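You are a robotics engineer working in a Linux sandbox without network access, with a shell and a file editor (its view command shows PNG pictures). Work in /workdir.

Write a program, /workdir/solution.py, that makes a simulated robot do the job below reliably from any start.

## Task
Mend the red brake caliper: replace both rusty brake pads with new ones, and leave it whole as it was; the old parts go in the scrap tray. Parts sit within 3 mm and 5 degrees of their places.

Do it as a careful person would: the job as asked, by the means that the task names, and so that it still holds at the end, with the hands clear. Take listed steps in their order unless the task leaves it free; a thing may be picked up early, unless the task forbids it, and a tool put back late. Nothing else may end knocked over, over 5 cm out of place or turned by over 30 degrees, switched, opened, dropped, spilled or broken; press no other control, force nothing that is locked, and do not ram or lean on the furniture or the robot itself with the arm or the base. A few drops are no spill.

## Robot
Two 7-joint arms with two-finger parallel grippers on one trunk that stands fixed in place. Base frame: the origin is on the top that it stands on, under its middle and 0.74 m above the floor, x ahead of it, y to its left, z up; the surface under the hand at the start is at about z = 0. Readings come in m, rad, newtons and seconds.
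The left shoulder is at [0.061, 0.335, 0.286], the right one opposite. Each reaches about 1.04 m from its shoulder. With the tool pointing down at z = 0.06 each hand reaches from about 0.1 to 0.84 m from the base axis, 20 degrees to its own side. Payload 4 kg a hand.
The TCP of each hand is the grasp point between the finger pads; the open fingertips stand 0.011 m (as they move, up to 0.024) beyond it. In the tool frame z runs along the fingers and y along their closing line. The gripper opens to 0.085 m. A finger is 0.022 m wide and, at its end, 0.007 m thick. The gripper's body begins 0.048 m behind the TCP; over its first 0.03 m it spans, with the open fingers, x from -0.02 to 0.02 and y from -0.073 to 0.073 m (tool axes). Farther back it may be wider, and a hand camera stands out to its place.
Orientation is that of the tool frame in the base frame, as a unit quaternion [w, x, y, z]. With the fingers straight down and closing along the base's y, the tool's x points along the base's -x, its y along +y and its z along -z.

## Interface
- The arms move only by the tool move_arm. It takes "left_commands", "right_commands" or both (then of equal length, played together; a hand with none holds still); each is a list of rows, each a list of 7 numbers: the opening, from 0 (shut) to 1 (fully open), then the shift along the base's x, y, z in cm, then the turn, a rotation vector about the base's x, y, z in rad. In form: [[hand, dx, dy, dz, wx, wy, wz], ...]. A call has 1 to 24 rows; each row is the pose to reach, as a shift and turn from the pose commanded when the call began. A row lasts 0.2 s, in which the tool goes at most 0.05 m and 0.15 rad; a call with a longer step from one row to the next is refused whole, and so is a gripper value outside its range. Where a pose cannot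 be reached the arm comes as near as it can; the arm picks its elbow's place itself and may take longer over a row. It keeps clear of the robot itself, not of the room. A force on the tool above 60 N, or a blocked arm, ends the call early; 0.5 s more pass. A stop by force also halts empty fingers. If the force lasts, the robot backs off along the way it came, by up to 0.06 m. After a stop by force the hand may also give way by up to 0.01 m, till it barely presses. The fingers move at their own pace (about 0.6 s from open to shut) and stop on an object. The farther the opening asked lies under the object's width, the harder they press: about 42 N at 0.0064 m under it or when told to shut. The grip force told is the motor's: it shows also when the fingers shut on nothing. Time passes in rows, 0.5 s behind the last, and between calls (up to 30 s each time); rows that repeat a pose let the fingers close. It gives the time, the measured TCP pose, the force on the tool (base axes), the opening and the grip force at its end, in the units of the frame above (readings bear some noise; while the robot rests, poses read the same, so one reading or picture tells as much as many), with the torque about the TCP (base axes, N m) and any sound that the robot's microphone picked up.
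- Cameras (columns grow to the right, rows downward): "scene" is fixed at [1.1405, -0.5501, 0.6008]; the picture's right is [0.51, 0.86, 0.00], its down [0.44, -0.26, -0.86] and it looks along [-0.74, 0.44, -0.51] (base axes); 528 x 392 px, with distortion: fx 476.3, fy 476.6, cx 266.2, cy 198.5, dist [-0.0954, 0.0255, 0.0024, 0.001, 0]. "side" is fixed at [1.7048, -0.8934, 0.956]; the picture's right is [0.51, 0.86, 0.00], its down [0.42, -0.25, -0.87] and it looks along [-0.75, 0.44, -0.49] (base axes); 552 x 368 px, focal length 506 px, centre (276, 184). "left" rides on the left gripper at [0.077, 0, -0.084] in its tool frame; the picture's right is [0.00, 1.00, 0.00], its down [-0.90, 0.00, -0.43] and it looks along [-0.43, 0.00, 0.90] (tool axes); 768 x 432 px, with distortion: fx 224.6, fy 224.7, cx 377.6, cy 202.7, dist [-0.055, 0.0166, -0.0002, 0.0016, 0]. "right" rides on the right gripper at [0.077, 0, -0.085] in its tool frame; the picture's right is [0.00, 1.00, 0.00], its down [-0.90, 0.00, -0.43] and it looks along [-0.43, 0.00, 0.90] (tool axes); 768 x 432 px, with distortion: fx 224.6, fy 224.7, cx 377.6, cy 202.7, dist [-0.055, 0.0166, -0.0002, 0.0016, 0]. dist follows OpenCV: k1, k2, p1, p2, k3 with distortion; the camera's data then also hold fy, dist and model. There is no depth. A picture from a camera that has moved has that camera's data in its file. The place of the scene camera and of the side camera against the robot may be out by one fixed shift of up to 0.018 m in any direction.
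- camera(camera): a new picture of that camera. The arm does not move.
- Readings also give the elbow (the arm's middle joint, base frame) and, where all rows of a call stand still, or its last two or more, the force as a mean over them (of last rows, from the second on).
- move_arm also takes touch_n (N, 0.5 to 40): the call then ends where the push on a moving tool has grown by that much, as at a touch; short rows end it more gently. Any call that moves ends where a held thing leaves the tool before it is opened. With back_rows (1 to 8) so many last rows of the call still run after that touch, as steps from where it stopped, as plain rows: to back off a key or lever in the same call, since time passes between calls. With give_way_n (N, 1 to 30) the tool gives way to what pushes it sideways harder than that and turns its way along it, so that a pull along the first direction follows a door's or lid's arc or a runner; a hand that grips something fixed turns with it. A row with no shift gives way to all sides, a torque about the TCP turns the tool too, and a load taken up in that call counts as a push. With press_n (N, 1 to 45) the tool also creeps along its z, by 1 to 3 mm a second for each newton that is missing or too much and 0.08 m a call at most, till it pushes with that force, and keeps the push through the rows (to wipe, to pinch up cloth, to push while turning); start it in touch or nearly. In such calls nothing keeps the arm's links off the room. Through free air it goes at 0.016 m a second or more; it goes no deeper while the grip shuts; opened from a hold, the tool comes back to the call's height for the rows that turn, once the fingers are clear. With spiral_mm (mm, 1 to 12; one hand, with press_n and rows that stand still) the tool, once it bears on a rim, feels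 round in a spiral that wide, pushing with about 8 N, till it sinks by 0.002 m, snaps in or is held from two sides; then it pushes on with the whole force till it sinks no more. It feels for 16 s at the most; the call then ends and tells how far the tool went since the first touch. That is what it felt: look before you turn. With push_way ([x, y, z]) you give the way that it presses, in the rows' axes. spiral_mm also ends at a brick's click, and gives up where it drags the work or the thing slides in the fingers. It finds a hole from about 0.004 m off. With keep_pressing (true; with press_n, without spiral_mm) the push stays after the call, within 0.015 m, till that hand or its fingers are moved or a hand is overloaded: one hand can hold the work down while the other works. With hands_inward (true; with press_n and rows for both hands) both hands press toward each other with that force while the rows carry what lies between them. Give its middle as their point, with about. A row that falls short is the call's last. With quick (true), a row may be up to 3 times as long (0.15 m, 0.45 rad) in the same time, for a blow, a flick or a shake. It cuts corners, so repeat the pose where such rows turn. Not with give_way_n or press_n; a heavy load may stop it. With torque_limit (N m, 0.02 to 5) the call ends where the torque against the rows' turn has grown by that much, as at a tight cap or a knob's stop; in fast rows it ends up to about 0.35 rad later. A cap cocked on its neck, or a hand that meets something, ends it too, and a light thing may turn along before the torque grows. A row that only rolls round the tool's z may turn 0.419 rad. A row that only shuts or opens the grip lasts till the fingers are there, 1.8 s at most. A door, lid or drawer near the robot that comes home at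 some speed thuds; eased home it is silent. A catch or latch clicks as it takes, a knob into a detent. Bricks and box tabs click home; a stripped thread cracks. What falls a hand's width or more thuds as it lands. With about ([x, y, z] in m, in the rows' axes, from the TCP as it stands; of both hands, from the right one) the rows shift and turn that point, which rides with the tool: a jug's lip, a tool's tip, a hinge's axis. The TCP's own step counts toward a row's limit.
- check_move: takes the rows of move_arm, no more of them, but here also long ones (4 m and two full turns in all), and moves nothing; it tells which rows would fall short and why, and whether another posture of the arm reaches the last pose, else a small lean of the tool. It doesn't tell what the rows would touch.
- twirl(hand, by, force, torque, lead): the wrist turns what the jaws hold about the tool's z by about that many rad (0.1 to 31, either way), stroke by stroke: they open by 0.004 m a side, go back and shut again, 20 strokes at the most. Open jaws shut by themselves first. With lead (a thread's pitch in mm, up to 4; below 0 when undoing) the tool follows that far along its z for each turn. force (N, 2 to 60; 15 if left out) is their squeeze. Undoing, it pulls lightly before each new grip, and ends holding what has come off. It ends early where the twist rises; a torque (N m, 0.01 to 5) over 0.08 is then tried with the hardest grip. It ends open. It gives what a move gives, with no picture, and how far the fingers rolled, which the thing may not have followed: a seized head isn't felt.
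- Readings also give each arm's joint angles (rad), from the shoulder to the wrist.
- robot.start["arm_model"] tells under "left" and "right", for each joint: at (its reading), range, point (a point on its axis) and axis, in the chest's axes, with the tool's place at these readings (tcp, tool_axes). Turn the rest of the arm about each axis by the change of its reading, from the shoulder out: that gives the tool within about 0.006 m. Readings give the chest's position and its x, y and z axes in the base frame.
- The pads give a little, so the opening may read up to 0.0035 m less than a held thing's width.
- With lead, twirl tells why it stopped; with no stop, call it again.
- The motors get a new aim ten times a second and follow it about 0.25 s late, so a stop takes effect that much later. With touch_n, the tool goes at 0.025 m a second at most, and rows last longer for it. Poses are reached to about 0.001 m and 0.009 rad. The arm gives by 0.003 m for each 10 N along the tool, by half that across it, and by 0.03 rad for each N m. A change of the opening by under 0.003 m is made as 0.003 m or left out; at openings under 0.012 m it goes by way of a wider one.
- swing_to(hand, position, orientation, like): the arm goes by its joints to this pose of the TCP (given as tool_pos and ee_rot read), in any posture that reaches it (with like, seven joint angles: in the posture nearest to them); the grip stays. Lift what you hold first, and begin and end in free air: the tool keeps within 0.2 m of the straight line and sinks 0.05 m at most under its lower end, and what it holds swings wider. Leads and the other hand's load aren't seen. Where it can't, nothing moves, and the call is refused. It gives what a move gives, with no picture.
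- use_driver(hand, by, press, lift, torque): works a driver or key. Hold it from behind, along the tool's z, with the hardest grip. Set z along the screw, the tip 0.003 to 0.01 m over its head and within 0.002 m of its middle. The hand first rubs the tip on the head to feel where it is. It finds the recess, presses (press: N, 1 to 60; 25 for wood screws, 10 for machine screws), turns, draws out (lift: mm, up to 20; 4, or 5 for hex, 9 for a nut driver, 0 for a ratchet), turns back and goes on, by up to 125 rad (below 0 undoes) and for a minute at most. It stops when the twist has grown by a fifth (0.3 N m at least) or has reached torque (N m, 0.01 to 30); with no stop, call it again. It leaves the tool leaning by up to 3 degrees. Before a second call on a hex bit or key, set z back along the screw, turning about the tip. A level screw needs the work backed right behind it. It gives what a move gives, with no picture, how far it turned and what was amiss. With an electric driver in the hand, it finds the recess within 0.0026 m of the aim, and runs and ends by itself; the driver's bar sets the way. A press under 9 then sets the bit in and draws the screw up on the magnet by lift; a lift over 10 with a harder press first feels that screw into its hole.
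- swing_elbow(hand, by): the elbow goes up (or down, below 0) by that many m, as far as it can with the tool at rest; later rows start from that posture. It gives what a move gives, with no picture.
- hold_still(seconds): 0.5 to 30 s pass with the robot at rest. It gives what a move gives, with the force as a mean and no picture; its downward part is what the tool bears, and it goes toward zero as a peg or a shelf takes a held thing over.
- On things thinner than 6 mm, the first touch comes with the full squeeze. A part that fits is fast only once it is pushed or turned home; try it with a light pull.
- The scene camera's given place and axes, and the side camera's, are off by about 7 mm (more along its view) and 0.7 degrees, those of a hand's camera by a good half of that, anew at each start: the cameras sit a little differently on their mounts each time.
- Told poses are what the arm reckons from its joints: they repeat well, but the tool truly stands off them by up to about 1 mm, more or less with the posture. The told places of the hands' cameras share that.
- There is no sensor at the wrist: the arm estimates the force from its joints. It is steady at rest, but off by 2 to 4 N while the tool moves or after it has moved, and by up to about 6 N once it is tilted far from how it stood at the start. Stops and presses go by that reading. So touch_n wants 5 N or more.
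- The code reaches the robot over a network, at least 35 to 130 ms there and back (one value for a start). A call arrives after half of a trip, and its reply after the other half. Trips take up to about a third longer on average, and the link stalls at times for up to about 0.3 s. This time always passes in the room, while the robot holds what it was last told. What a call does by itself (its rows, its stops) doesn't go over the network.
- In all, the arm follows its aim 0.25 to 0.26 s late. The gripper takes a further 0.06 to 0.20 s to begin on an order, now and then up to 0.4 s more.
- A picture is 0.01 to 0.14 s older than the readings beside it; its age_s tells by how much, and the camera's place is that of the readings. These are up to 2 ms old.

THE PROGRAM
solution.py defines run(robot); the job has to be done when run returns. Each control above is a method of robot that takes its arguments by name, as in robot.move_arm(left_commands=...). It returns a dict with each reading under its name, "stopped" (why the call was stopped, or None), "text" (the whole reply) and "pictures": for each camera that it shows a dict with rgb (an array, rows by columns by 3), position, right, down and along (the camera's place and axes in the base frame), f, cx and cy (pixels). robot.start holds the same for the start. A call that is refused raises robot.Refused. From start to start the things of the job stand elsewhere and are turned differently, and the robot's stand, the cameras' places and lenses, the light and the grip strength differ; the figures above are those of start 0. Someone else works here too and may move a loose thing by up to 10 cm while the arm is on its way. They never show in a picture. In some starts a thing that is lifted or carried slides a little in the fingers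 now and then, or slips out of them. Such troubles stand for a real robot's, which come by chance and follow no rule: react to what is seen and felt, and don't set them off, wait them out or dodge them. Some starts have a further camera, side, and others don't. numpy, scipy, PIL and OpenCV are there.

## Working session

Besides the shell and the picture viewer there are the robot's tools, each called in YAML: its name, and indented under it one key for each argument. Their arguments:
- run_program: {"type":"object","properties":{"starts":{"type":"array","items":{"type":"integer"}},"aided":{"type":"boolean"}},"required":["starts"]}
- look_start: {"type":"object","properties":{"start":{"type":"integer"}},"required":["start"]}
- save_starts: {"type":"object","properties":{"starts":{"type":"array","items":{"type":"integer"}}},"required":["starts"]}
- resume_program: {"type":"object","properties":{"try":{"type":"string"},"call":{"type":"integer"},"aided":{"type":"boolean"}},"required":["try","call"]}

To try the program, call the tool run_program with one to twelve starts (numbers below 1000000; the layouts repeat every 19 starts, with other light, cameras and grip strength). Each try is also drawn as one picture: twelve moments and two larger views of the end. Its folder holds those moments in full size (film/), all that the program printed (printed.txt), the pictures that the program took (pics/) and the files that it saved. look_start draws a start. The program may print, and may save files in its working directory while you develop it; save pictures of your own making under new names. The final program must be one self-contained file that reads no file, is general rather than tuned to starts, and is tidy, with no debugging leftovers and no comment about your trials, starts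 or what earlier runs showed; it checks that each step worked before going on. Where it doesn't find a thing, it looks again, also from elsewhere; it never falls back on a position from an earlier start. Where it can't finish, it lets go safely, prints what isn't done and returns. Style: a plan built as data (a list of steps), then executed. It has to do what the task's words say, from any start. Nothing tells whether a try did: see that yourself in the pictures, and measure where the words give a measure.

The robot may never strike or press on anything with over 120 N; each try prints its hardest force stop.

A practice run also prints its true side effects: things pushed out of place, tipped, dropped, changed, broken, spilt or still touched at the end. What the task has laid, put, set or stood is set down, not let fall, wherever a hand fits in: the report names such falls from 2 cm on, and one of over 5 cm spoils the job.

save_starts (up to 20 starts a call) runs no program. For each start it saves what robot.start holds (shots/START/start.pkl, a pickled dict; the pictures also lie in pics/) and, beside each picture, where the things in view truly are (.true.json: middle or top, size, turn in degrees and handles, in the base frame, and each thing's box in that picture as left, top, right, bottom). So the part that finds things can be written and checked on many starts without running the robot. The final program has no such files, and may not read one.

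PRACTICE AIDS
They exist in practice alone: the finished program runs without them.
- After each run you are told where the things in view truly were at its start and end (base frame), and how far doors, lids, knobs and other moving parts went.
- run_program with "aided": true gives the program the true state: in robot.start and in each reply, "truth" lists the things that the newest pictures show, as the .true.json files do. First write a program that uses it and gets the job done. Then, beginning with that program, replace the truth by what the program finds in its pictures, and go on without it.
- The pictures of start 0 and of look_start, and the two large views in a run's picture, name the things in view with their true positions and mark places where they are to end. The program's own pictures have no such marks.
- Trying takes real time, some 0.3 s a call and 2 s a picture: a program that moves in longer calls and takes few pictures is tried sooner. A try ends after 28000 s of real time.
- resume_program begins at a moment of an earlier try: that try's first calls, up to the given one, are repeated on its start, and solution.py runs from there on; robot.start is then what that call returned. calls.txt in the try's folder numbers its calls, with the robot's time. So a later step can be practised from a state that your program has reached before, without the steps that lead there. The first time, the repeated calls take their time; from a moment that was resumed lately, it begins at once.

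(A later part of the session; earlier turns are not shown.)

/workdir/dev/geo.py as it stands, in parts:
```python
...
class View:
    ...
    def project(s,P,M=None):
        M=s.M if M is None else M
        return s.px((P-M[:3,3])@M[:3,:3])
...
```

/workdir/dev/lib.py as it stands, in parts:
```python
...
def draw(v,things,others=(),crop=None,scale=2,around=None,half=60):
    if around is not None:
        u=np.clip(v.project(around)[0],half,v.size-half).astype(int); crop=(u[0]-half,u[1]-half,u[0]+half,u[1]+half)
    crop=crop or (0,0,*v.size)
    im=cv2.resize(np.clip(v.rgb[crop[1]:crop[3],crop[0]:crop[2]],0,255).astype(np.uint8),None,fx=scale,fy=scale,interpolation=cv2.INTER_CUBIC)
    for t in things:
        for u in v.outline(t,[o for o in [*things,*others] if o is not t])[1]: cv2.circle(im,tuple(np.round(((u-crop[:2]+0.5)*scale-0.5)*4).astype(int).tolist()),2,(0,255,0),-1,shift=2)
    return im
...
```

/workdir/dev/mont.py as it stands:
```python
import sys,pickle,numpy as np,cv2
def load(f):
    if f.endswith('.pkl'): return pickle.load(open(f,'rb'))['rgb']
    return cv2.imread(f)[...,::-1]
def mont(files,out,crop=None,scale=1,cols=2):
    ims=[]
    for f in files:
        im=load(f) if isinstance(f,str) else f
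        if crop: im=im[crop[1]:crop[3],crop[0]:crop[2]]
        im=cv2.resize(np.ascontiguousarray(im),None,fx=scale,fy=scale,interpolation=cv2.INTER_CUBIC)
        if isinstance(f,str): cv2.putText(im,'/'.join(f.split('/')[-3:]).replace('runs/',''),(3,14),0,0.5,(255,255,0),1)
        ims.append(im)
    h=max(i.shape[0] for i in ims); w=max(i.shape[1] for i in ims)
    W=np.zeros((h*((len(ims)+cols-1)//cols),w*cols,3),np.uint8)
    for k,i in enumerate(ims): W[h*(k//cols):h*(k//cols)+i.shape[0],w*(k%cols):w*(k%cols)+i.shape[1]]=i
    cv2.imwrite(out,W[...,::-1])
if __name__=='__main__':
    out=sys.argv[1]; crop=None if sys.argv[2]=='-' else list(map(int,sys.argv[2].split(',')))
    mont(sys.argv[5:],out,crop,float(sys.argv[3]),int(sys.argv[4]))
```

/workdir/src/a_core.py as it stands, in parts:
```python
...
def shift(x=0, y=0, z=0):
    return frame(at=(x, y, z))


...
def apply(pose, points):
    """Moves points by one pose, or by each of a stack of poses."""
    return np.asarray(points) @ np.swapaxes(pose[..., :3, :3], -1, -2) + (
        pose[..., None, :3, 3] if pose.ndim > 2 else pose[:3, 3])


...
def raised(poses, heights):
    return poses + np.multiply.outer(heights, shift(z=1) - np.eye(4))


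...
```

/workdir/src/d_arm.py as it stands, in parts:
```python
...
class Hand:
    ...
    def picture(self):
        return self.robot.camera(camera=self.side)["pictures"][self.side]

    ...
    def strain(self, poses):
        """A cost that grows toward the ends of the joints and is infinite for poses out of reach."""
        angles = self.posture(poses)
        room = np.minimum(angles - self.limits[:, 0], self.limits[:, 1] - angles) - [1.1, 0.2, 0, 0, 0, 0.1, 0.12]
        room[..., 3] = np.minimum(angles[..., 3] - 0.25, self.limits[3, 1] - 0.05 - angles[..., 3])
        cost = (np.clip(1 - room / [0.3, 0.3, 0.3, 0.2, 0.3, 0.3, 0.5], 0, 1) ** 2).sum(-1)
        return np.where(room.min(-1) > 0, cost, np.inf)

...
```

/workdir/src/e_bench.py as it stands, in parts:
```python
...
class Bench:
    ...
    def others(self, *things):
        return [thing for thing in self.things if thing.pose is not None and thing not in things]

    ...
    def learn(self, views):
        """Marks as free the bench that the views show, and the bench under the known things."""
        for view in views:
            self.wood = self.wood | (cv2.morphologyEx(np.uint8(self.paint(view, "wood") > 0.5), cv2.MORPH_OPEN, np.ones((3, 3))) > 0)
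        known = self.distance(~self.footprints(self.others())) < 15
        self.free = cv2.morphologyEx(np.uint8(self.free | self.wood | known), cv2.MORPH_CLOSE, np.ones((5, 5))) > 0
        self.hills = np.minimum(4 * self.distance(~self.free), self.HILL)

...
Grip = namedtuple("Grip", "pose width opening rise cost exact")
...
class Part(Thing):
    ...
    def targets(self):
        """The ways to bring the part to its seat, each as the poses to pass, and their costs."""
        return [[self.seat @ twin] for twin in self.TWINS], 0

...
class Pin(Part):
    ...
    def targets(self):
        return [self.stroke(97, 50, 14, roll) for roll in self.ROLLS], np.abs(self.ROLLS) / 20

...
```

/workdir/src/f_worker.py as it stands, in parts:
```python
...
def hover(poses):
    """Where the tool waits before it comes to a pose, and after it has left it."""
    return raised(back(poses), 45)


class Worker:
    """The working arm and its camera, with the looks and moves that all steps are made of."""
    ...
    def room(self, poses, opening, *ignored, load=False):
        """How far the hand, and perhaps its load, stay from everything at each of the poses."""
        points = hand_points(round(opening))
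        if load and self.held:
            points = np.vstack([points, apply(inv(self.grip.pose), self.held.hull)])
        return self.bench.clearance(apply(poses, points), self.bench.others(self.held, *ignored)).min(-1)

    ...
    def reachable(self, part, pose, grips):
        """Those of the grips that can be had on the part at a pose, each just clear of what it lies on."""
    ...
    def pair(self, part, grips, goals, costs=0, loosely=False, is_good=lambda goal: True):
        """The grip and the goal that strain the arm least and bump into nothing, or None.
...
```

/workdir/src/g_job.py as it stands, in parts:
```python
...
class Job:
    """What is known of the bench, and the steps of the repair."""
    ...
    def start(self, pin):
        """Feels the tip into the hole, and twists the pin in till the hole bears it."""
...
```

```bash
cd /workdir && cut -c1-190 runs/023_start0/log.txt | sed -n '150,345p' | grep -v "search\|  find"
```

```text
 340  655.9     fit second new pad 0.95 [ 262.6 -157.    36.5] ypr [0.1 0.  0. ] err [ 0.6 -2.   0.5] true yaw 0.0 tilt 0
 347  665.3   grasped second new pad [ 262.8 -156.    60.8] w 14.70 q [ 1.   0.5 -0.3  2.4  0.2  0.4  2.1]
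 350  672.9   hold second new pad [ 456.  -135.3  144.9] ypr [ 0.2  0.1 -0.2] seat [ 4.  -0.4 72.4] err [-0.  -2.3 -0.1] true yaw 0.0 tilt 1 grip [ 7.5  1.  56.8] w 14.70
 354  677.9     ! move_arm [ 451.8 -134.3  136.2] [-2.6  0.6  0.8] touch 8
 356  680.0     ! move_arm [ 452.1 -134.2  135.8] [-1.4  1.8  0.5] touch 8
 358  681.6   hold second new pad [ 455. -133.  143.] ypr [0.1 0.  2.4] seat [ 3.1  3.3 70.5] err [ 0. -0. -1.] true yaw 0.0 tilt 0 grip [ 7.5 -0.2 58.5] w 14.70
 363  690.1     ! move_arm [ 451.4 -135.2   98.1] [-1.   2.5  0.5] touch 8
 365  692.3     ! move_arm [ 451.9 -134.5   97.9] [-3.5  3.3  1. ] touch 8
 366  694.2     ! move_arm [ 451.5 -134.8   97.6] [-4.3  2.3  2.7] touch 18
 367  695.0   release second new pad [ 451.8 -134.8   72. ] ypr [ 0.2 -0.2  0.2] seat [ 0.   0.3 -0.5] [-2.5  3.4  0.9]
 373  707.5       fit second new pad 0.74 [ 451.5 -134.7   72.6] ypr [-0.1  0.1  0.7] seat [-0.5  0.7  0.1] err [0.5 0.3 0.6] true yaw 0.0 tilt 0
 373  707.5     measure second new pad True [ 451.9 -135.    72.5] ypr [0.1 0.  0. ] seat [0. 0. 0.] err [ 0.9 -0.   0.5] true yaw 0.0 tilt 0
 373  707.5 ===== put the spring back cpu 36.58 pics 45
 373  707.5   choose grip [ 0.  0. 34.] [ -0.   0. -10.] w 14 cost 0.00 goal [ 470.4 -135.    84. ] tool z [ -0.  -0. -10.] q [0.4 0.6 0.  1.8 0.  0.8 0.4]
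 376  715.2     fit spring 0.95 [299.8 -18.4  11.2] ypr [90.2 -0.  -0. ] err [-0.2  0.6 -0.8] true yaw 90.0 tilt 0
 384  725.3   grasped spring [300.  -18.4  33.9] w 14.10 q [ 0.7  0.7  0.4  2.  -0.5  0.5 -0.2]
 387  733.1   hold spring [ 470.5 -135.   124.7] ypr [0.3 0.1 0.1] seat [ 0.1  0.  29.4] err [ 0.5  0.  -0.3] true yaw 0.0 tilt 0 grip [ 0. -0. 34.] w 14.10
 392  738.6     ! move_arm [ 469.9 -135.3  121.6] [-1.3  0.6  6.8] touch 8
 394  741.2     ! move_arm [ 470.2 -134.6  117.7] [-2.5  0.5  2.1] touch 8
 396  743.3     ! move_arm [ 470.8 -135.2  117.7] [-3.1  0.3  0.6] touch 8
 397  744.1   release spring [ 470.7 -135.    95. ] ypr [0.3 0.1 0. ] seat [ 0.3 -0.  -0.3] [-3.   0.5  0.5]
 403  753.4       fit spring 0.93 [ 470.6 -135.3   95.1] ypr [ 0.5  0.2 -0.5] seat [ 0.1 -0.4 -0.2] err [ 0.6 -0.3  0.1] true yaw 0.0 tilt 0
 403  753.4     measure spring True [ 470.4 -135.    95.2] ypr [0.1 0.  0. ] seat [0. 0. 0.] err [0.4 0.  0.2] true yaw 0.0 tilt 0
 403  753.4 ===== push the first pin home cpu 37.17 pics 49
 403  753.4   choose grip [ 3.1  0.  21. ] [ -0.  -0. -10.] w 6 cost 0.00 goal [ 569.5 -162.2   96. ] tool z [ -0.  -0. -10.] q [0.3 0.7 0.  1.4 0.  1.  0.3]
 406  759.5     fit first pin 0.55 [ 479.8 -278.9    4.5] ypr [ 0.8 -1.7  0. ] err [-0.2  1.1  0.5] true yaw -82.0 tilt 88
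 415  770.4   grasped first pin [ 481.9 -278.7   25.6] w 6.10 q [ 0.1  0.7  0.1  2.  -0.1  0.5  0.2]
 419  778.4   hold first pin [ 569.5 -162.    95.7] ypr [ 0.7 -0.2  0.1] seat [97.   0.2 -0.3] err [-0.5  0.   0.7] true yaw -89.0 tilt 90 grip [ 2.7  0.  21. ] w 6.10
 423  783.8     ! move_arm [ 558.7 -162.1  117. ] [0.  1.7 3.8] touch 7
 425  786.2     ! move_arm [ 558.7 -162.1  117.1] [-0.2  2.4  2.7] touch 7
 451  822.2   twist -33.65 -> 33.41 [0.2 2.3 1. ]
 452  822.2   hold first pin [ 523.  -161.9   95.3] ypr [-0.  -0.  -0.2] seat [50.5  0.5 -0.7] err [-1.   0.1  0.3] true yaw -93.0 tilt 91 grip [ 2.7  0.  21. ] w 6.10
 452  822.2   release first pin [ 523.  -161.9   95.3] ypr [-0.  -0.  -0.2] seat [50.5  0.5 -0.7] [0.2 2.3 1. ]
 458  832.1       fit first pin 0.44 [ 523.7 -162.3   96. ] ypr [0.1 0.  0. ] seat [51.2  0.   0. ] err [-0.3 -0.3  1. ] true yaw -93.0 tilt 91
 458  832.1       fit first pin 0.48 [ 523.9 -161.4   93.4] ypr [-2.3 -2.8 -0.3] seat [51.4  1.  -2.6] err [-0.1  0.6 -1.6] true yaw -93.0 tilt 91
 458  832.1       fit first pin 0.50 [ 524.  -161.1   92.7] ypr [-2.7 -3.9  1.4] seat [51.5  1.3 -3.3] err [-0.   0.9 -2.3] true yaw -93.0 tilt 91
 458  832.1     measure first pin True [ 524.  -161.1   92.7] ypr [-2.7 -3.9 -0. ] seat [51.5  1.3 -3.3] err [-0.   0.9 -2.3] true yaw -93.0 tilt 91
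 458  832.1   choose grip [68. -2. 18.] [ -0.  -0. -10.] w 0 cost 0.00 goal [ 524.  -162.3   96. ] tool z [ -0.  -0. -10.] q [0.3 0.8 0.  1.4 0.  1.  0.3]
 476  858.4   shove 56.52 [66.7 -4.1 19.3] [-3.1  2.   0.9]
 481  867.3       fit first pin 0.49 [ 472.6 -162.5   96. ] ypr [0.1 0.  0. ] seat [0.1 0.  0. ] err [-0.4 -0.5 -0. ] true yaw -92.0 tilt 91
 481  867.3     measure first pin True [ 472.6 -162.5   96. ] ypr [0.1 0.  0. ] seat [0.1 0.  0. ] err [-0.4 -0.5 -0. ] true yaw -92.0 tilt 91
 481  867.3 ===== push the second pin home cpu 40.43 pics 56
 481  867.3   choose grip [ 3.2  0.  22. ] [ -0.   0. -10.] w 6 cost 0.00 goal [ 569.3 -107.2   96. ] tool z [ -0.  -0. -10.] q [0.4 0.8 0.  1.4 0.  1.  0.4]
 483  870.8     fit second pin 0.63 [ 338.8 -138.8    4.4] ypr [-91.2  -1.7   0. ] err [-0.2  1.2  0.4] true yaw -8.0 tilt 88
 491  881.2   grasped second pin [ 338.7 -141.5   26.2] w 6.10 q [ 0.8  0.6 -0.3  2.2  0.3  0.4  1.9]
 496  892.5   hold second pin [ 567.6 -107.6   92.3] ypr [ 0.3 -1.9 -0. ] seat [95.2 -0.3 -3.7] err [-2.4  0.4 -2.7] true yaw 89.0 tilt 90 grip [ 5.8  0.1 24.3] w 6.10
 500  897.3     ! move_arm [ 563.3 -108.   120.6] [ 1.  -0.7  3. ] touch 7
 502  899.8     ! move_arm [ 563.1 -107.6  120.4] [0.7 0.7 3.2] touch 7
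 510  910.3   twist -35.03 -> 0.41 [ 0.   2.  -0.1]
 511  910.3   hold second pin [ 556.8 -107.7   94.8] ypr [ 0.3  0.1 -0.1] seat [84.4 -0.5 -1.2] err [-3.2  0.3 -2.2] true yaw 95.0 tilt 91 grip [ 5.8  0.1 24.3] w 6.10
 512  911.6   recover
 514  915.4   choose grip [ 5.8  0.1 24.3] [ -0.2   0.  -10. ] w 6 cost 0 goal [ 480.  -280.     4.4] tool z [  0.1   0.  -10. ] q [ 0.1  0.7  0.   1.9 -0.   0.5  0.1]
 516  919.8   hold second pin [ 479.6 -280.1   74.2] ypr [-0.1 -1.5  0.1] err [-2.4 -0.1 -2.8] true yaw 87.0 tilt 89 grip [ 5.8  0.1 24.3] w 6.10
 518  925.1     ! move_arm [ 484.7 -279.6   26.4] [-2.8  0.2  4.9] touch 6
 520  927.2     ! move_arm [ 485.2 -279.4   26.3] [-1.9 -0.8  4.4] touch 6
 520  927.2   release second pin [ 480.1 -279.5    1.9] ypr [ 0.  -1.6 -0. ] [-1.9 -0.8  4.4]
 526  936.7       fit second pin 0.48 [ 481.8 -278.4   -2.9] ypr [-0.1 -1.6 -0.1] err [-1.2  1.6 -6.9] true yaw 82.0 tilt 88
 526  936.7       fit second pin 0.48 [ 482.2 -278.4   -3. ] ypr [-0.  -1.7 -0.1] err [-0.8  1.6 -7. ] true yaw 82.0 tilt 88
 526  936.7     measure second pin True [ 482.2 -278.4   -3. ] ypr [-0.  -1.7 -0. ] err [-0.8  1.6 -7. ] true yaw 82.0 tilt 88
 526  936.7   choose: none
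 526  936.7   choose: none
 526  936.7   choose: none
 526  936.7   recover
 533  953.3       fit second pin 0.51 [ 482.3 -277.6   -4.7] ypr [-0.2 -2.   0. ] err [-0.7  2.4 -8.7] true yaw 82.0 tilt 88
 533  953.3       fit second pin 0.51 [ 482.3 -277.6   -4.7] ypr [-0.2 -2.  -0. ] err [-0.7  2.4 -8.7] true yaw 82.0 tilt 88
 533  953.3     measure second pin True [ 482.3 -277.6   -4.7] ypr [-0.2 -2.  -0. ] err [-0.7  2.4 -8.7] true yaw 82.0 tilt 88
 533  953.3   choose: none
 533  953.3   choose: none
 533  953.3   choose: none
 533  953.3   recover
 540  970.6       fit second pin 0.51 [ 482.8 -278.3   -3.4] ypr [-0.3 -2.   0. ] err [-0.2  1.7 -7.4] true yaw 82.0 tilt 88
 540  970.6       fit second pin 0.51 [ 482.8 -278.3   -3.3] ypr [-0.3 -2.  -0. ] err [-0.2  1.7 -7.3] true yaw 82.0 tilt 88
 540  970.6     measure second pin True [ 482.8 -278.3   -3.3] ypr [-0.3 -2.  -0. ] err [-0.2  1.7 -7.3] true yaw 82.0 tilt 88
 540  970.6   choose: none
 540  970.6   choose: none
 540  970.6   choose: none
 540  970.6   recover
 547  987.5       fit second pin 0.50 [ 482.1 -277.6   -5. ] ypr [-0.3 -1.9 -0.1] err [-0.9  2.4 -9. ] true yaw 82.0 tilt 88
 547  987.5       fit second pin 0.51 [ 482.  -277.6   -5. ] ypr [-0.3 -1.9 -0.2] err [-1.   2.4 -9. ] true yaw 82.0 tilt 88
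 547  987.5     measure second pin True [ 482.  -277.6   -5. ] ypr [-0.3 -1.9 -0. ] err [-1.   2.4 -9. ] true yaw 82.0 tilt 88
 549  996.0   choose: none
 549  996.0   choose: none
 549  996.0   choose: none
 549  996.0   recover
 554 1006.0       fit second pin 0.43 [ 483.  -277.1   -5.3] ypr [-0.4 -1.8 -0.2] err [-0.   2.9 -9.3] true yaw 82.0 tilt 88
 554 1006.0       fit second pin 0.45 [ 482.9 -277.    -5.5] ypr [-0.3 -1.6 -0.1] err [-0.1  3.  -9.5] true yaw 82.0 tilt 88
 554 1006.0     measure second pin True [ 482.9 -277.    -5.5] ypr [-0.3 -1.6 -0. ] err [-0.1  3.  -9.5] true yaw 82.0 tilt 88
 554 1006.0   choose: none
 554 1006.0   choose: none
 554 1006.0   choose: none
 554 1006.0   recover
 559 1021.0       fit second pin 0.45 [ 482.1 -276.8   -6.4] ypr [-0.3 -1.7 -0. ] err [ -0.9   3.2 -10.4] true yaw 82.0 tilt 88
 559 1021.0       fit second pin 0.48 [ 483.5 -278.1    4.7] ypr [ -0.2  -1.7 -10.7] err [0.5 1.9 0.7] true yaw 82.0 tilt 88
 559 1021.0       fit second pin 0.48 [ 483.4 -278.1    4.5] ypr [-0.2 -1.7  0. ] err [0.4 1.9 0.5] true yaw 82.0 tilt 88
 559 1021.0     measure second pin True [ 483.4 -278.1    4.5] ypr [-0.2 -1.7  0. ] err [0.4 1.9 0.5] true yaw 82.0 tilt 88
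 559 1021.0   choose grip [ 3.1 -0.  21. ] [ -0.  -0. -10.] w 6 cost 0.00 goal [ 569.3 -107.2   96. ] tool z [ -0.  -0. -10.] q [0.4 0.8 0.  1.4 0.  1.  0.4]
 561 1026.2     fit second pin 0.52 [ 483.3 -278.5    4.5] ypr [-0.2 -1.7  0. ] err [0.3 1.5 0.5] true yaw 82.0 tilt 88
 570 1037.2   grasped second pin [ 485.5 -279.2   25.9] w 5.60 q [ 0.2  0.7 -0.1  1.9  0.1  0.5  0. ]
 574 1045.8   hold second pin [ 566.1 -107.8   94.7] ypr [0.4 0.4 0.3] seat [93.7 -0.6 -1.3] err [-2.9  0.2 -1.3] true yaw 92.0 tilt 90 grip [ 5.7  0.2 22.4] w 5.60
 576 1049.4     ! move_arm [ 559.1 -107.8  117.3] [-0.1  0.3  1.3] touch 7
 578 1051.7     ! move_arm [ 559.  -107.5  117.6] [-2.3  0.5 -1. ] touch 7
 614 1102.2   twist -31.12 -> 30.91 [ 0.9  0.4 -3.2]
 615 1102.2   hold second pin [ 525.4 -107.6   97.3] ypr [ 0.4 -1.7  0.2] seat [53.  -0.3  1.3] err [-1.6  0.4  0.3] true yaw 84.0 tilt 89 grip [ 3.4  0.2 19.9] w 5.60
 615 1102.2   release second pin [ 525.4 -107.6   97.3] ypr [ 0.4 -1.7  0.2] seat [53.  -0.3  1.3] [ 0.9  0.4 -3.2]
 621 1112.1       fit second pin 0.44 [ 527.6 -107.3   96. ] ypr [0.1 0.  0. ] seat [55.2  0.   0. ] err [ 0.6  0.7 -1. ] true yaw 84.0 tilt 89
 621 1112.1       fit second pin 0.46 [ 526.3 -106.3   97.5] ypr [ 0.2 -1.8  0.2] seat [53.9  1.1  1.5] err [-0.7  1.7  0.5] true yaw 84.0 tilt 89
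 621 1112.1       fit second pin 0.46 [ 526.5 -106.3   97.5] ypr [ 0.3 -1.6  0.1] seat [54.1  1.1  1.5] err [-0.5  1.7  0.5] true yaw 84.0 tilt 89
 621 1112.1     measure second pin True [ 526.5 -106.3   97.5] ypr [ 0.3 -1.6 -0. ] seat [54.1  1.1  1.5] err [-0.5  1.7  0.5] true yaw 84.0 tilt 89
 621 1112.1   choose grip [68. -2. 18.] [ -0.  -0. -10.] w 0 cost 0.00 goal [ 526.5 -107.3   96. ] tool z [ -0.  -0. -10.] q [0.4 0.8 0.  1.3 0.  1.1 0.4]
 638 1138.7   shove 59.11 [66.4 -1.6 20.9] [-3.5  0.6  1.7]
 643 1149.9       fit second pin 0.51 [ 471.6 -107.5   96. ] ypr [0.1 0.  0. ] seat [-0.7  0.   0. ] err [-0.4  0.5 -0. ] true yaw 88.0 tilt 89
 643 1149.9     measure second pin True [ 471.6 -107.5   96. ] ypr [0.1 0.  0. ] seat [-0.7  0.   0. ] err [-0.4  0.5 -0. ] true yaw 88.0 tilt 89
 643 1149.9 ===== snap the clip on cpu 59.23 pics 79
 643 1149.9   choose: none
 643 1149.9   choose grip [-23.4   0.   21.4] [ 7.1 -0.  -7.1] w 20 cost 0.60 goal [ 640. -220.    3.] tool z [ 6.1  3.5 -7.1] q [-0.   0.9  0.   2.1 -0.7 -0.7  0.1]
 646 1157.4     fit clip 0.94 [ 640.3 -219.3    3. ] ypr [-149.3   90.     0. ] err [1.3 0.7 0. ] true yaw -149.0 tilt 90
 655 1168.1   grasped clip [ 621.8 -231.3   26.9] w 20.00 q [-0.2  0.9  0.3  2.1 -0.5 -0.5 -0.2]
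 658 1172.7   hold clip [ 624.2 -229.8   66.3] ypr [-18.1  89.9 131.8] err [1.2 0.2 0.3] true yaw -42.0 tilt 90 grip [-23.9   0.   22. ] w 20.00
 660 1178.0     ! move_arm [ 621.7 -231.7   26.8] [-1.7 -0.5  4.1] touch 6
 662 1180.1     ! move_arm [ 621.1 -231.3   26.9] [-0.7 -0.3  2.1] touch 6
 662 1180.1   release clip [ 640.3 -220.3    3.1] ypr [ 15.8  89.8 165.9] [-0.7 -0.3  2.1]
 669 1195.0       fit clip 0.82 [ 639.6 -220.9    2.6] ypr [  35.2   85.7 -175.9] err [ 0.6  0.1 -0.4] true yaw -149.0 tilt 90
 669 1195.0       fit clip 0.78 [ 639.6 -220.9    3.1] ypr [-148.7   90.     0. ] err [0.6 0.1 0.1] true yaw -149.0 tilt 90
 669 1195.0     measure clip True [ 639.6 -220.9    3.1] ypr [-148.7   90.     0. ] err [0.6 0.1 0.1] true yaw -149.0 tilt 90
 669 1195.0   choose: none
 669 1195.0   choose grip [-23.4  -0.   21.4] [ 7.1  0.  -7.1] w 20 cost 0.60 goal [ 640. -220.    3.] tool z [ 6.1  3.5 -7.1] q [-0.   0.9  0.   2.1 -0.7 -0.7  0.1]
 672 1203.4     fit clip 0.96 [ 639.8 -220.3    3.1] ypr [-148.8   90.     0. ] err [0.8 0.7 0.1] true yaw -149.0 tilt 90
 681 1214.3   grasped clip [ 621.6 -231.3   27.7] w 20.00 q [-0.2  0.9  0.2  2.1 -0.6 -0.6 -0.1]
 684 1218.9   hold clip [ 624.2 -229.4   65.9] ypr [-58.1  89.9  91.8] err [ 0.2 -0.4 -0.1] true yaw -57.0 tilt 90 grip [-24.6  -0.   21.3] w 20.00
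 686 1224.2     ! move_arm [ 622.1 -230.7   27.7] [-1.1  0.9  2.2] touch 6
 688 1226.3     ! move_arm [ 622.4 -230.4   27.7] [ 0.4 -0.4  1.7] touch 6
 688 1226.3   release clip [ 640.8 -219.8    3.1] ypr [-62.5  89.8  87.3] [ 0.4 -0.4  1.7]
 695 1241.4       fit clip 0.83 [ 640.7 -220.1    2.3] ypr [  37.9   85.9 -172.7] err [ 0.7 -0.1 -0.7] true yaw -149.0 tilt 90
 695 1241.4       fit clip 0.79 [ 640.8 -220.2    3.1] ypr [-149.3   90.     0. ] err [ 0.8 -0.2  0.1] true yaw -149.0 tilt 90
 695 1241.4     measure clip True [ 640.8 -220.2    3.1] ypr [-149.3   90.     0. ] err [ 0.8 -0.2  0.1] true yaw -149.0 tilt 90
 695 1241.4   choose: none
 695 1241.4   choose grip [-23.4  -0.   21.4] [ 7.1  0.  -7.1] w 20 cost 0.60 goal [ 640. -220.    3.] tool z [ 6.1  3.5 -7.1] q [-0.   0.9  0.   2.1 -0.7 -0.7  0.1]
 698 1250.0     fit clip 0.95 [ 641.3 -219.9    3.1] ypr [-149.5   90.     0. ] err [1.3 0.1 0.1] true yaw -149.0 tilt 90
 707 1261.2   grasped clip [ 622.3 -229.9   26.4] w 20.00 q [-0.1  0.9  0.1  2.1 -0.6 -0.6  0.1]
 710 1266.0   hold clip [ 624.3 -228.4   65.6] ypr [126.8  89.6 -83.5] err [ 0.3  0.6 -0.4] true yaw -164.0 tilt 89 grip [-23.3  -0.   21.4] w 20.00
 712 1271.1     ! move_arm [ 621.5 -230.3   26.6] [-2.8  0.5  3.8] touch 6
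 714 1273.2     ! move_arm [ 621.9 -230.5   26.5] [-1.8  1.6  5.8] touch 6
 714 1273.2   release clip [ 640.4 -219.6    3.2] ypr [ 106.1   89.7 -104. ] [-1.8  1.6  5.8]
 721 1288.5       fit clip 0.83 [ 640.2 -220.6    2.8] ypr [  34.6   85.8 -174.5] err [ 0.2 -0.6 -0.2] true yaw -151.0 tilt 90
 721 1288.5       fit clip 0.80 [ 640.3 -220.6    3. ] ypr [-150.8   90.     0. ] err [ 0.3 -0.6  0. ] true yaw -151.0 tilt 90
 721 1288.5     measure clip True [ 640.3 -220.6    3. ] ypr [-150.8   90.     0. ] err [ 0.3 -0.6  0. ] true yaw -151.0 tilt 90
 721 1288.5   choose grip [-20.5  -0.   24.5] [ 5.   0.  -8.7] w 20 cost 0.01 goal [ 429.4 -135.1  106. ] tool z [ 5.   0.  -8.7] q [ 0.8  0.3  0.   2.4 -1.4  0.4 -1. ]
 725 1298.7     fit clip 0.83 [ 641.  -219.6    3. ] ypr [-150.3   90.     0. ] err [1.  0.4 0. ] true yaw -151.0 tilt 90
 732 1308.2   grasped clip [ 619.9 -232.    23.8] w 20.00 q [-0.   1.1 -0.1  2.2 -0.6 -1.2 -0. ]
 736 1320.4   hold clip [ 427.8 -135.7  136.1] ypr [ 0.2 -0.1 -0.3] seat [-1.6 -0.6 30.1] err [ 0.8  0.3 -0.9] true yaw 0.0 tilt 0 grip [-20.8  -0.   24.4] w 20.00
 741 1326.6     ! move_arm [ 408.3 -134.8  129.8] [-2.4  0.4  1.2] touch 8 heard: snap
 743 1328.8     ! move_arm [ 408.3 -134.8  129.8] [-2.2  0.   1.3] touch 8
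 745 1331.5   release clip [ 430.6 -134.5  101.2] ypr [ 0.3 -0.8  0.4] seat [ 1.2  0.6 -4.8] [-0.1  0.5 -1. ]
 751 1344.2       fit clip 0.73 [ 428.9 -135.7  104.2] ypr [ 0.2 -1.9 -3.5] seat [-0.6 -0.6 -1.8] err [-0.1 -0.7 -1.8] true yaw 0.0 tilt 0
 751 1344.2     measure clip True [ 429.4 -135.1  106. ] ypr [0.1 0.  0. ] seat [0. 0. 0.] err [ 0.4 -0.1 -0. ] true yaw 0.0 tilt 0
 752 1347.5 end cpu 62.77 pics 95
```

View /workdir/runs/023_start0/film.png

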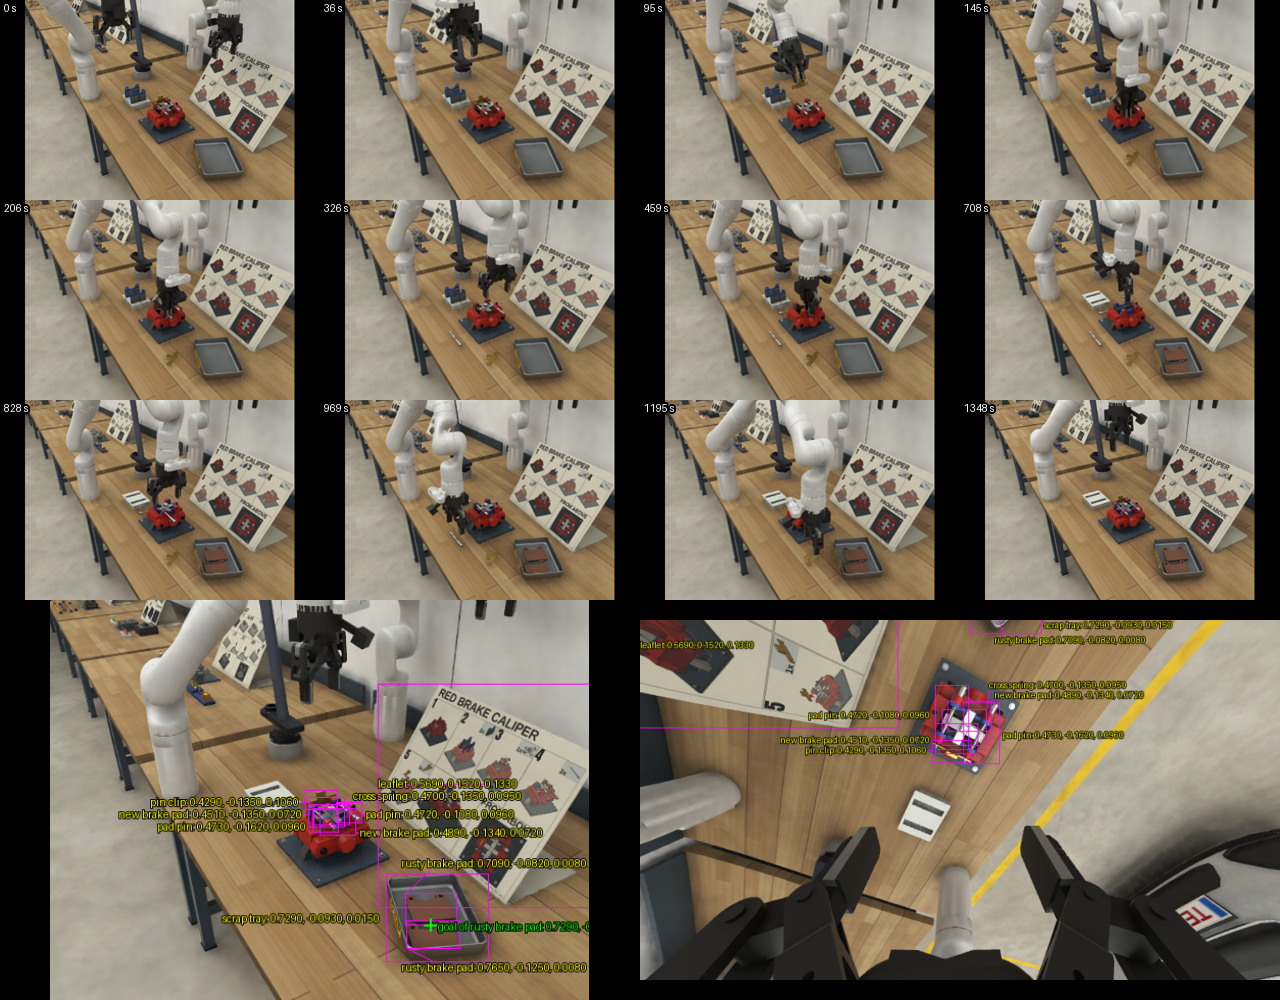

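```bash
cd /workdir && cat >> dev/lib.py <<'EOF'

class FakeRobot:
    Refused=Exception
    def __init__(s,start): s.start=start
_NAMES = {'clip': 'pin clip', 'spring': 'cross spring', 'pin': 'pad pin', 'old pad': 'rusty brake pad', 'new pad': 'new brake pad', 'scrap tray': 'scrap tray'}
_jobs={}
def load(run,call):
    """job with state restored at that picture, and its view"""
    p=pickle.load(open(f'/workdir/runs/{run}/v/{call:04d}.pkl','rb')); d=p['state']
    if run not in _jobs:
        if len(_jobs)>2: _jobs.clear()
        _jobs[run]=Job(FakeRobot(pickle.load(open(f'/workdir/runs/{run}/start.pkl','rb'))))
    job=_jobs[run]
    for t in job.bench.things: t.pose,t.seat=d['poses'][t.name]
    b=job.bench; b.wood,b.free=(np.unpackbits(m).reshape(b.free.shape)>0 for m in d['maps']); b.learn([])
    hand=[h for h in job.hands if h.side==d['side']][0]; w=job.worker=Worker(hand,b,job.mast)
    w.lens,w.wood,hand.aim,hand.opening,w.held,w.grip=d['lens'],d['wood'],d['aim'],d['opening'],job.parts.get(d['held']),d['grip'] and Grip(*d['grip'])
    hand.pose,hand.width,hand.angles=d['pose'],d['width'],d['angles']; hand.text=''
    hand.picture=lambda:p
    v=w.picture(); v.truth=p['truth']; v.call=call
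    return job,v
def calls(run): return sorted(int(os.path.basename(f)[:4]) for f in glob.glob(f'/workdir/runs/{run}/v/*.pkl'))
def true(v,part):
    name=[x for k,x in _NAMES.items() if part.name.endswith(k)][0]
    ts=[t for t in v.truth if t['name']==name]
    return min(ts,key=lambda t:norm(1e3*np.array(t['centre'])-part.centre)) if ts else None
EOF
python3 - <<'EOF'
exec(open('/workdir/dev/lib.py').read())
run='023_start0'; print(calls(run))
ims=[]
for c,name in [(86,'first pin'),(88,'first pin'),(113,'first pin'),(121,'first pin'),(123,'first pin'),(406,'first pin'),(419,'first pin'),(496,'second pin'),(524,'second pin'),(526,'second pin'),(574,'second pin'),(643,'second pin')]:
    job,v=load(run,c); p=job.parts[name]
    if c==88: print(true(v,p))
    ims.append(draw(v,[p] if 0 else [],around=p.centre,half=90,scale=2))
from PIL import Image
Image.fromarray(np.vstack([np.hstack(ims[k:k+4]) for k in (0,4,8)])).save('pics/a.png')
EOF
```

```text
[8, 11, 14, 17, 19, 21, 23, 38, 47, 49, 86, 88, 113, 121, 123, 165, 167, 192, 200, 202, 215, 223, 225, 229, 243, 252, 254, 256, 270, 278, 280, 284, 297, 305, 307, 309, 322, 336, 338, 340, 350, 358, 371, 373, 376, 387, 401, 403, 406, 419, 452, 456, 458, 479, 481, 483, 496, 511, 516, 524, 526, 530, 533, 537, 540, 544, 547, 552, 554, 557, 559, 561, 574, 615, 619, 621, 641, 643, 646, 658, 667, 669, 672, 684, 693, 695, 698, 710, 719, 721, 725, 736, 749, 751]
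{'name': 'pad pin', 'centre': [0.502, -0.162, 0.096], 'size': [0.011, 0.011, 0.104], 'yaw': -86.0, 'tilt': 89, 'foot_top_z': [0.089, 0.103]}
```

View /workdir/pics/a.png

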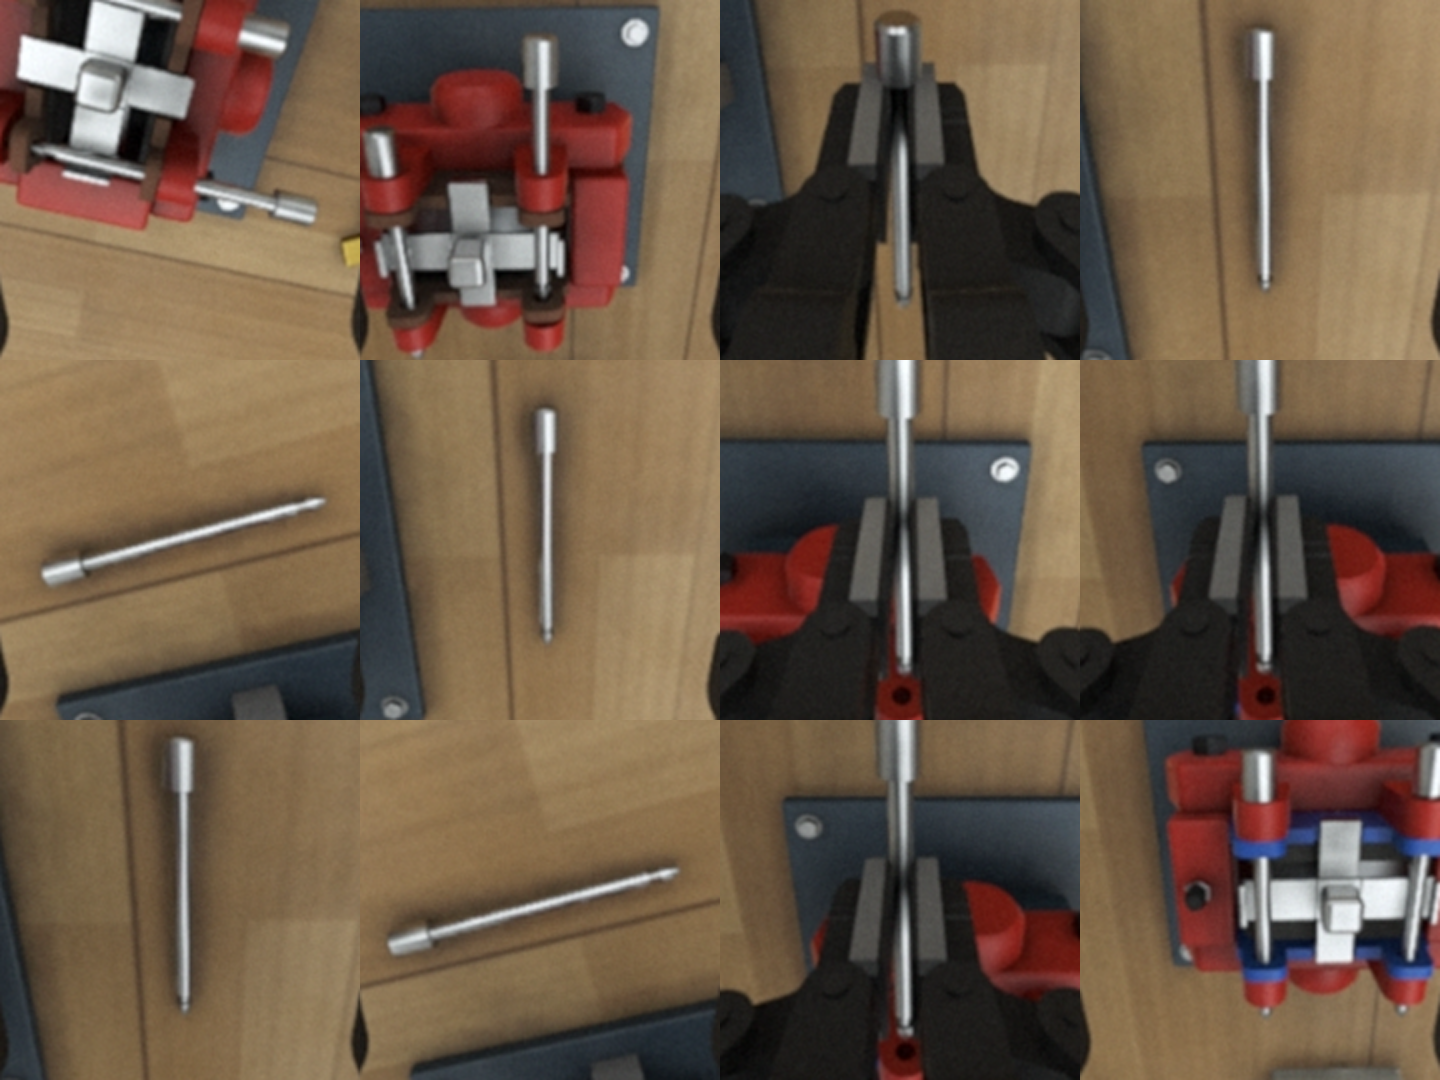

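```bash
cd /workdir && python3 - <<'EOF'
exec(open('/workdir/dev/lib.py').read())
run='023_start0'
ims=[]
for c,name in [(88,'first pin'),(113,'first pin'),(121,'first pin'),(123,'first pin'),(419,'first pin'),(496,'second pin'),(456,'first pin'),(458,'first pin')]:
    job,v=load(run,c); p=job.parts[name]; t=true(v,p)
    p.pose=shift(*(1e3*np.array(t['centre'])-p.centre))@p.pose
    ims.append(draw(v,[p],job.bench.others(p),around=apply(p.pose,(15,0,0)),half=90,scale=2))
    for x in (44,25,-30):
        pts=apply(p.pose,np.c_[np.full(17,x),np.linspace(-8,8,17),np.zeros(17)])
        u=v.project(pts)[0].astype(np.float32)
        if x!=-30: print(c,x,cv2.remap(v.rgb,u[None],None,cv2.INTER_LINEAR)[0,:,2].round().astype(int))
from PIL import Image
Image.fromarray(np.vstack([np.hstack(ims[k:k+4]) for k in (0,4)])).save('pics/a.png')
job,v=load(run,643); w=job.worker; p=job.parts['clip']
for g in p.grips:
    if g.exact:
        tool=p.pose@g.pose; tries=raised(tool,np.arange(g.rise+1))
        print(g.cost,w.hand.strain(tool),w.hand.strain(hover(tool)),np.minimum(w.room(tries,g.width,p),w.room(tries,g.opening,p)), w.pair(p,[g],*p.targets()) is not None)
for g in w.reachable(p,p.pose,[g for g in p.grips if g.exact]):
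    print(g.pose[:3,3], [ (w.room(s[0]@g.pose,g.width,p),w.room(s[0]@g.pose,g.opening,p),w.hand.strain(s[0]@g.pose)) for s in p.targets()[0]])
EOF
```

```text
88 44 [ 66  65  80  91 126 198 234 217 155 122 121 113  85  53  50  51  51]
88 25 [ 27  27  23  23  30  60 142 204 161 100  60  30  20  20  19  20  20]
113 44 [ 75  73  80  81  69  80 141 134  97  60  71  95  82  46  65  68  58]
113 25 [86 86 84 86 63 31 16  9 23 18 12 27 30 48 80 80 82]
121 44 [ 62  61  61  71 100 181 245 248 201 137 107  72  66  64  52  51  53]
121 25 [ 67  65  63  59  62  79 140 219 172  89  57  51  52  57  57  62  68]
123 44 [ 53  48  51  57  66  96 148 208 236 217 180 157 133  97  69  62  64]
123 25 [ 62  58  54  53  50  60 106 185 222 185 130  82  62  60  61  64  69]
419 44 [ 84  82  78  70 102 182 250 235 159 118 133 128  95  71  75  70  72]
419 25 [ 81  82  81  81  77  82 142 221 139 105 113  74  74  73  71  71  73]
496 44 [ 76  74  74  65  61 111 195 239 212 124 107 113 106  82  80  78  74]
496 25 [ 69  67  70  69  68  70  76 153 208 111 102 103  67  67  67  68  69]
456 44 [ 83  80  79  81 104 161 224 242 205 145 130 120 100  75  65  69  69]
456 25 [ 56  55  52  51  48  60 125 204 185 116  85  53  42  42  42  42  45]
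458 44 [ 72  70  71  73  73  85 121 167 193 182 172 166 143 108  71  60  61]
458 25 [ 75  72  70  73  76  75 101 173 208 181 141 100  78  71  69  69  71]
0 0.0 0.0004309332505594922 [-9.14 -8.14 -7.14 -6.14 -5.14 -4.14 -3.14 -2.14 -1.14 -0.14  0.86  1.86  2.86] True
0 inf inf [-314.9 -313.9 -312.9 -311.9 -310.9 -309.9 -308.9 -307.9 -306.9 -305.9 -304.9 -303.9 -302.9] True
1 inf inf [-40.07 -39.07 -38.07 -37.07 -36.07 -35.07 -34.07 -33.07 -32.07 -31.07 -30.07 -29.07 -28.07] True
1 inf inf [-314.9 -313.9 -312.9 -311.9 -310.9 -309.9 -308.9 -307.9 -306.9 -305.9 -304.9 -303.9 -302.9] True
0.6 0.0 0.004660163864198797 [-83.46 -82.46 -81.46 -80.46 -79.46 -78.46 -77.46 -76.46 -75.46 -74.46 -73.46 -72.46 -71.46] True
0.6 inf inf [-310.06 -309.06 -308.06 -307.06 -306.06 -305.06 -304.06 -303.06 -302.06 -301.06 -300.06 -299.06 -298.06] True
1.6 inf inf [-83.46 -82.46 -81.46 -80.46 -79.46 -78.46 -77.46 -76.46 -75.46 -74.46 -73.46 -72.46 -71.46] True
1.6 inf inf [-310.06 -309.06 -308.06 -307.06 -306.06 -305.06 -304.06 -303.06 -302.06 -301.06 -300.06 -299.06 -298.06] True
0.6 0.0 0.0 [-8.49 -7.49 -6.49 -5.49 -4.49 -3.49 -2.49 -1.49 -0.49  0.51  1.51  2.51  3.51] False
0.6 inf inf [-290.22 -289.22 -288.22 -287.22 -286.22 -285.22 -284.22 -283.22 -282.22 -281.22 -280.22 -279.22 -278.22] False
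1.6 inf 0.7710727153180185 [-8.49 -7.49 -6.49 -5.49 -4.49 -3.49 -2.49 -1.49 -0.49  0.51  1.51  2.51  3.51] False
1.6 inf inf [-290.22 -289.22 -288.22 -287.22 -286.22 -285.22 -284.22 -283.22 -282.22 -281.22 -280.22 -279.22 -278.22] False
1 0.5300214569992073 0.6191344891032711 [-236.1 -235.1 -234.1 -233.1 -232.1 -231.1 -230.1 -229.1 -228.1 -227.1 -226.1 -225.1 -224.1] True
1 1.2513200340882222 1.1523824671147862 [-236.1 -235.1 -234.1 -233.1 -232.1 -231.1 -230.1 -229.1 -228.1 -227.1 -226.1 -225.1 -224.1] True
2 1.2513200340882222 1.1523824671147862 [-236.1 -235.1 -234.1 -233.1 -232.1 -231.1 -230.1 -229.1 -228.1 -227.1 -226.1 -225.1 -224.1] True
2 0.5300214569992073 0.6191344891032711 [-236.1 -235.1 -234.1 -233.1 -232.1 -231.1 -230.1 -229.1 -228.1 -227.1 -226.1 -225.1 -224.1] True
[-23.44   0.    21.44] [(np.float64(10.139842197075538), np.float64(8.053701490093761), array(inf)), (np.float64(2.054408508876187), np.float64(0.12803427762469255), array(0.4))]
```

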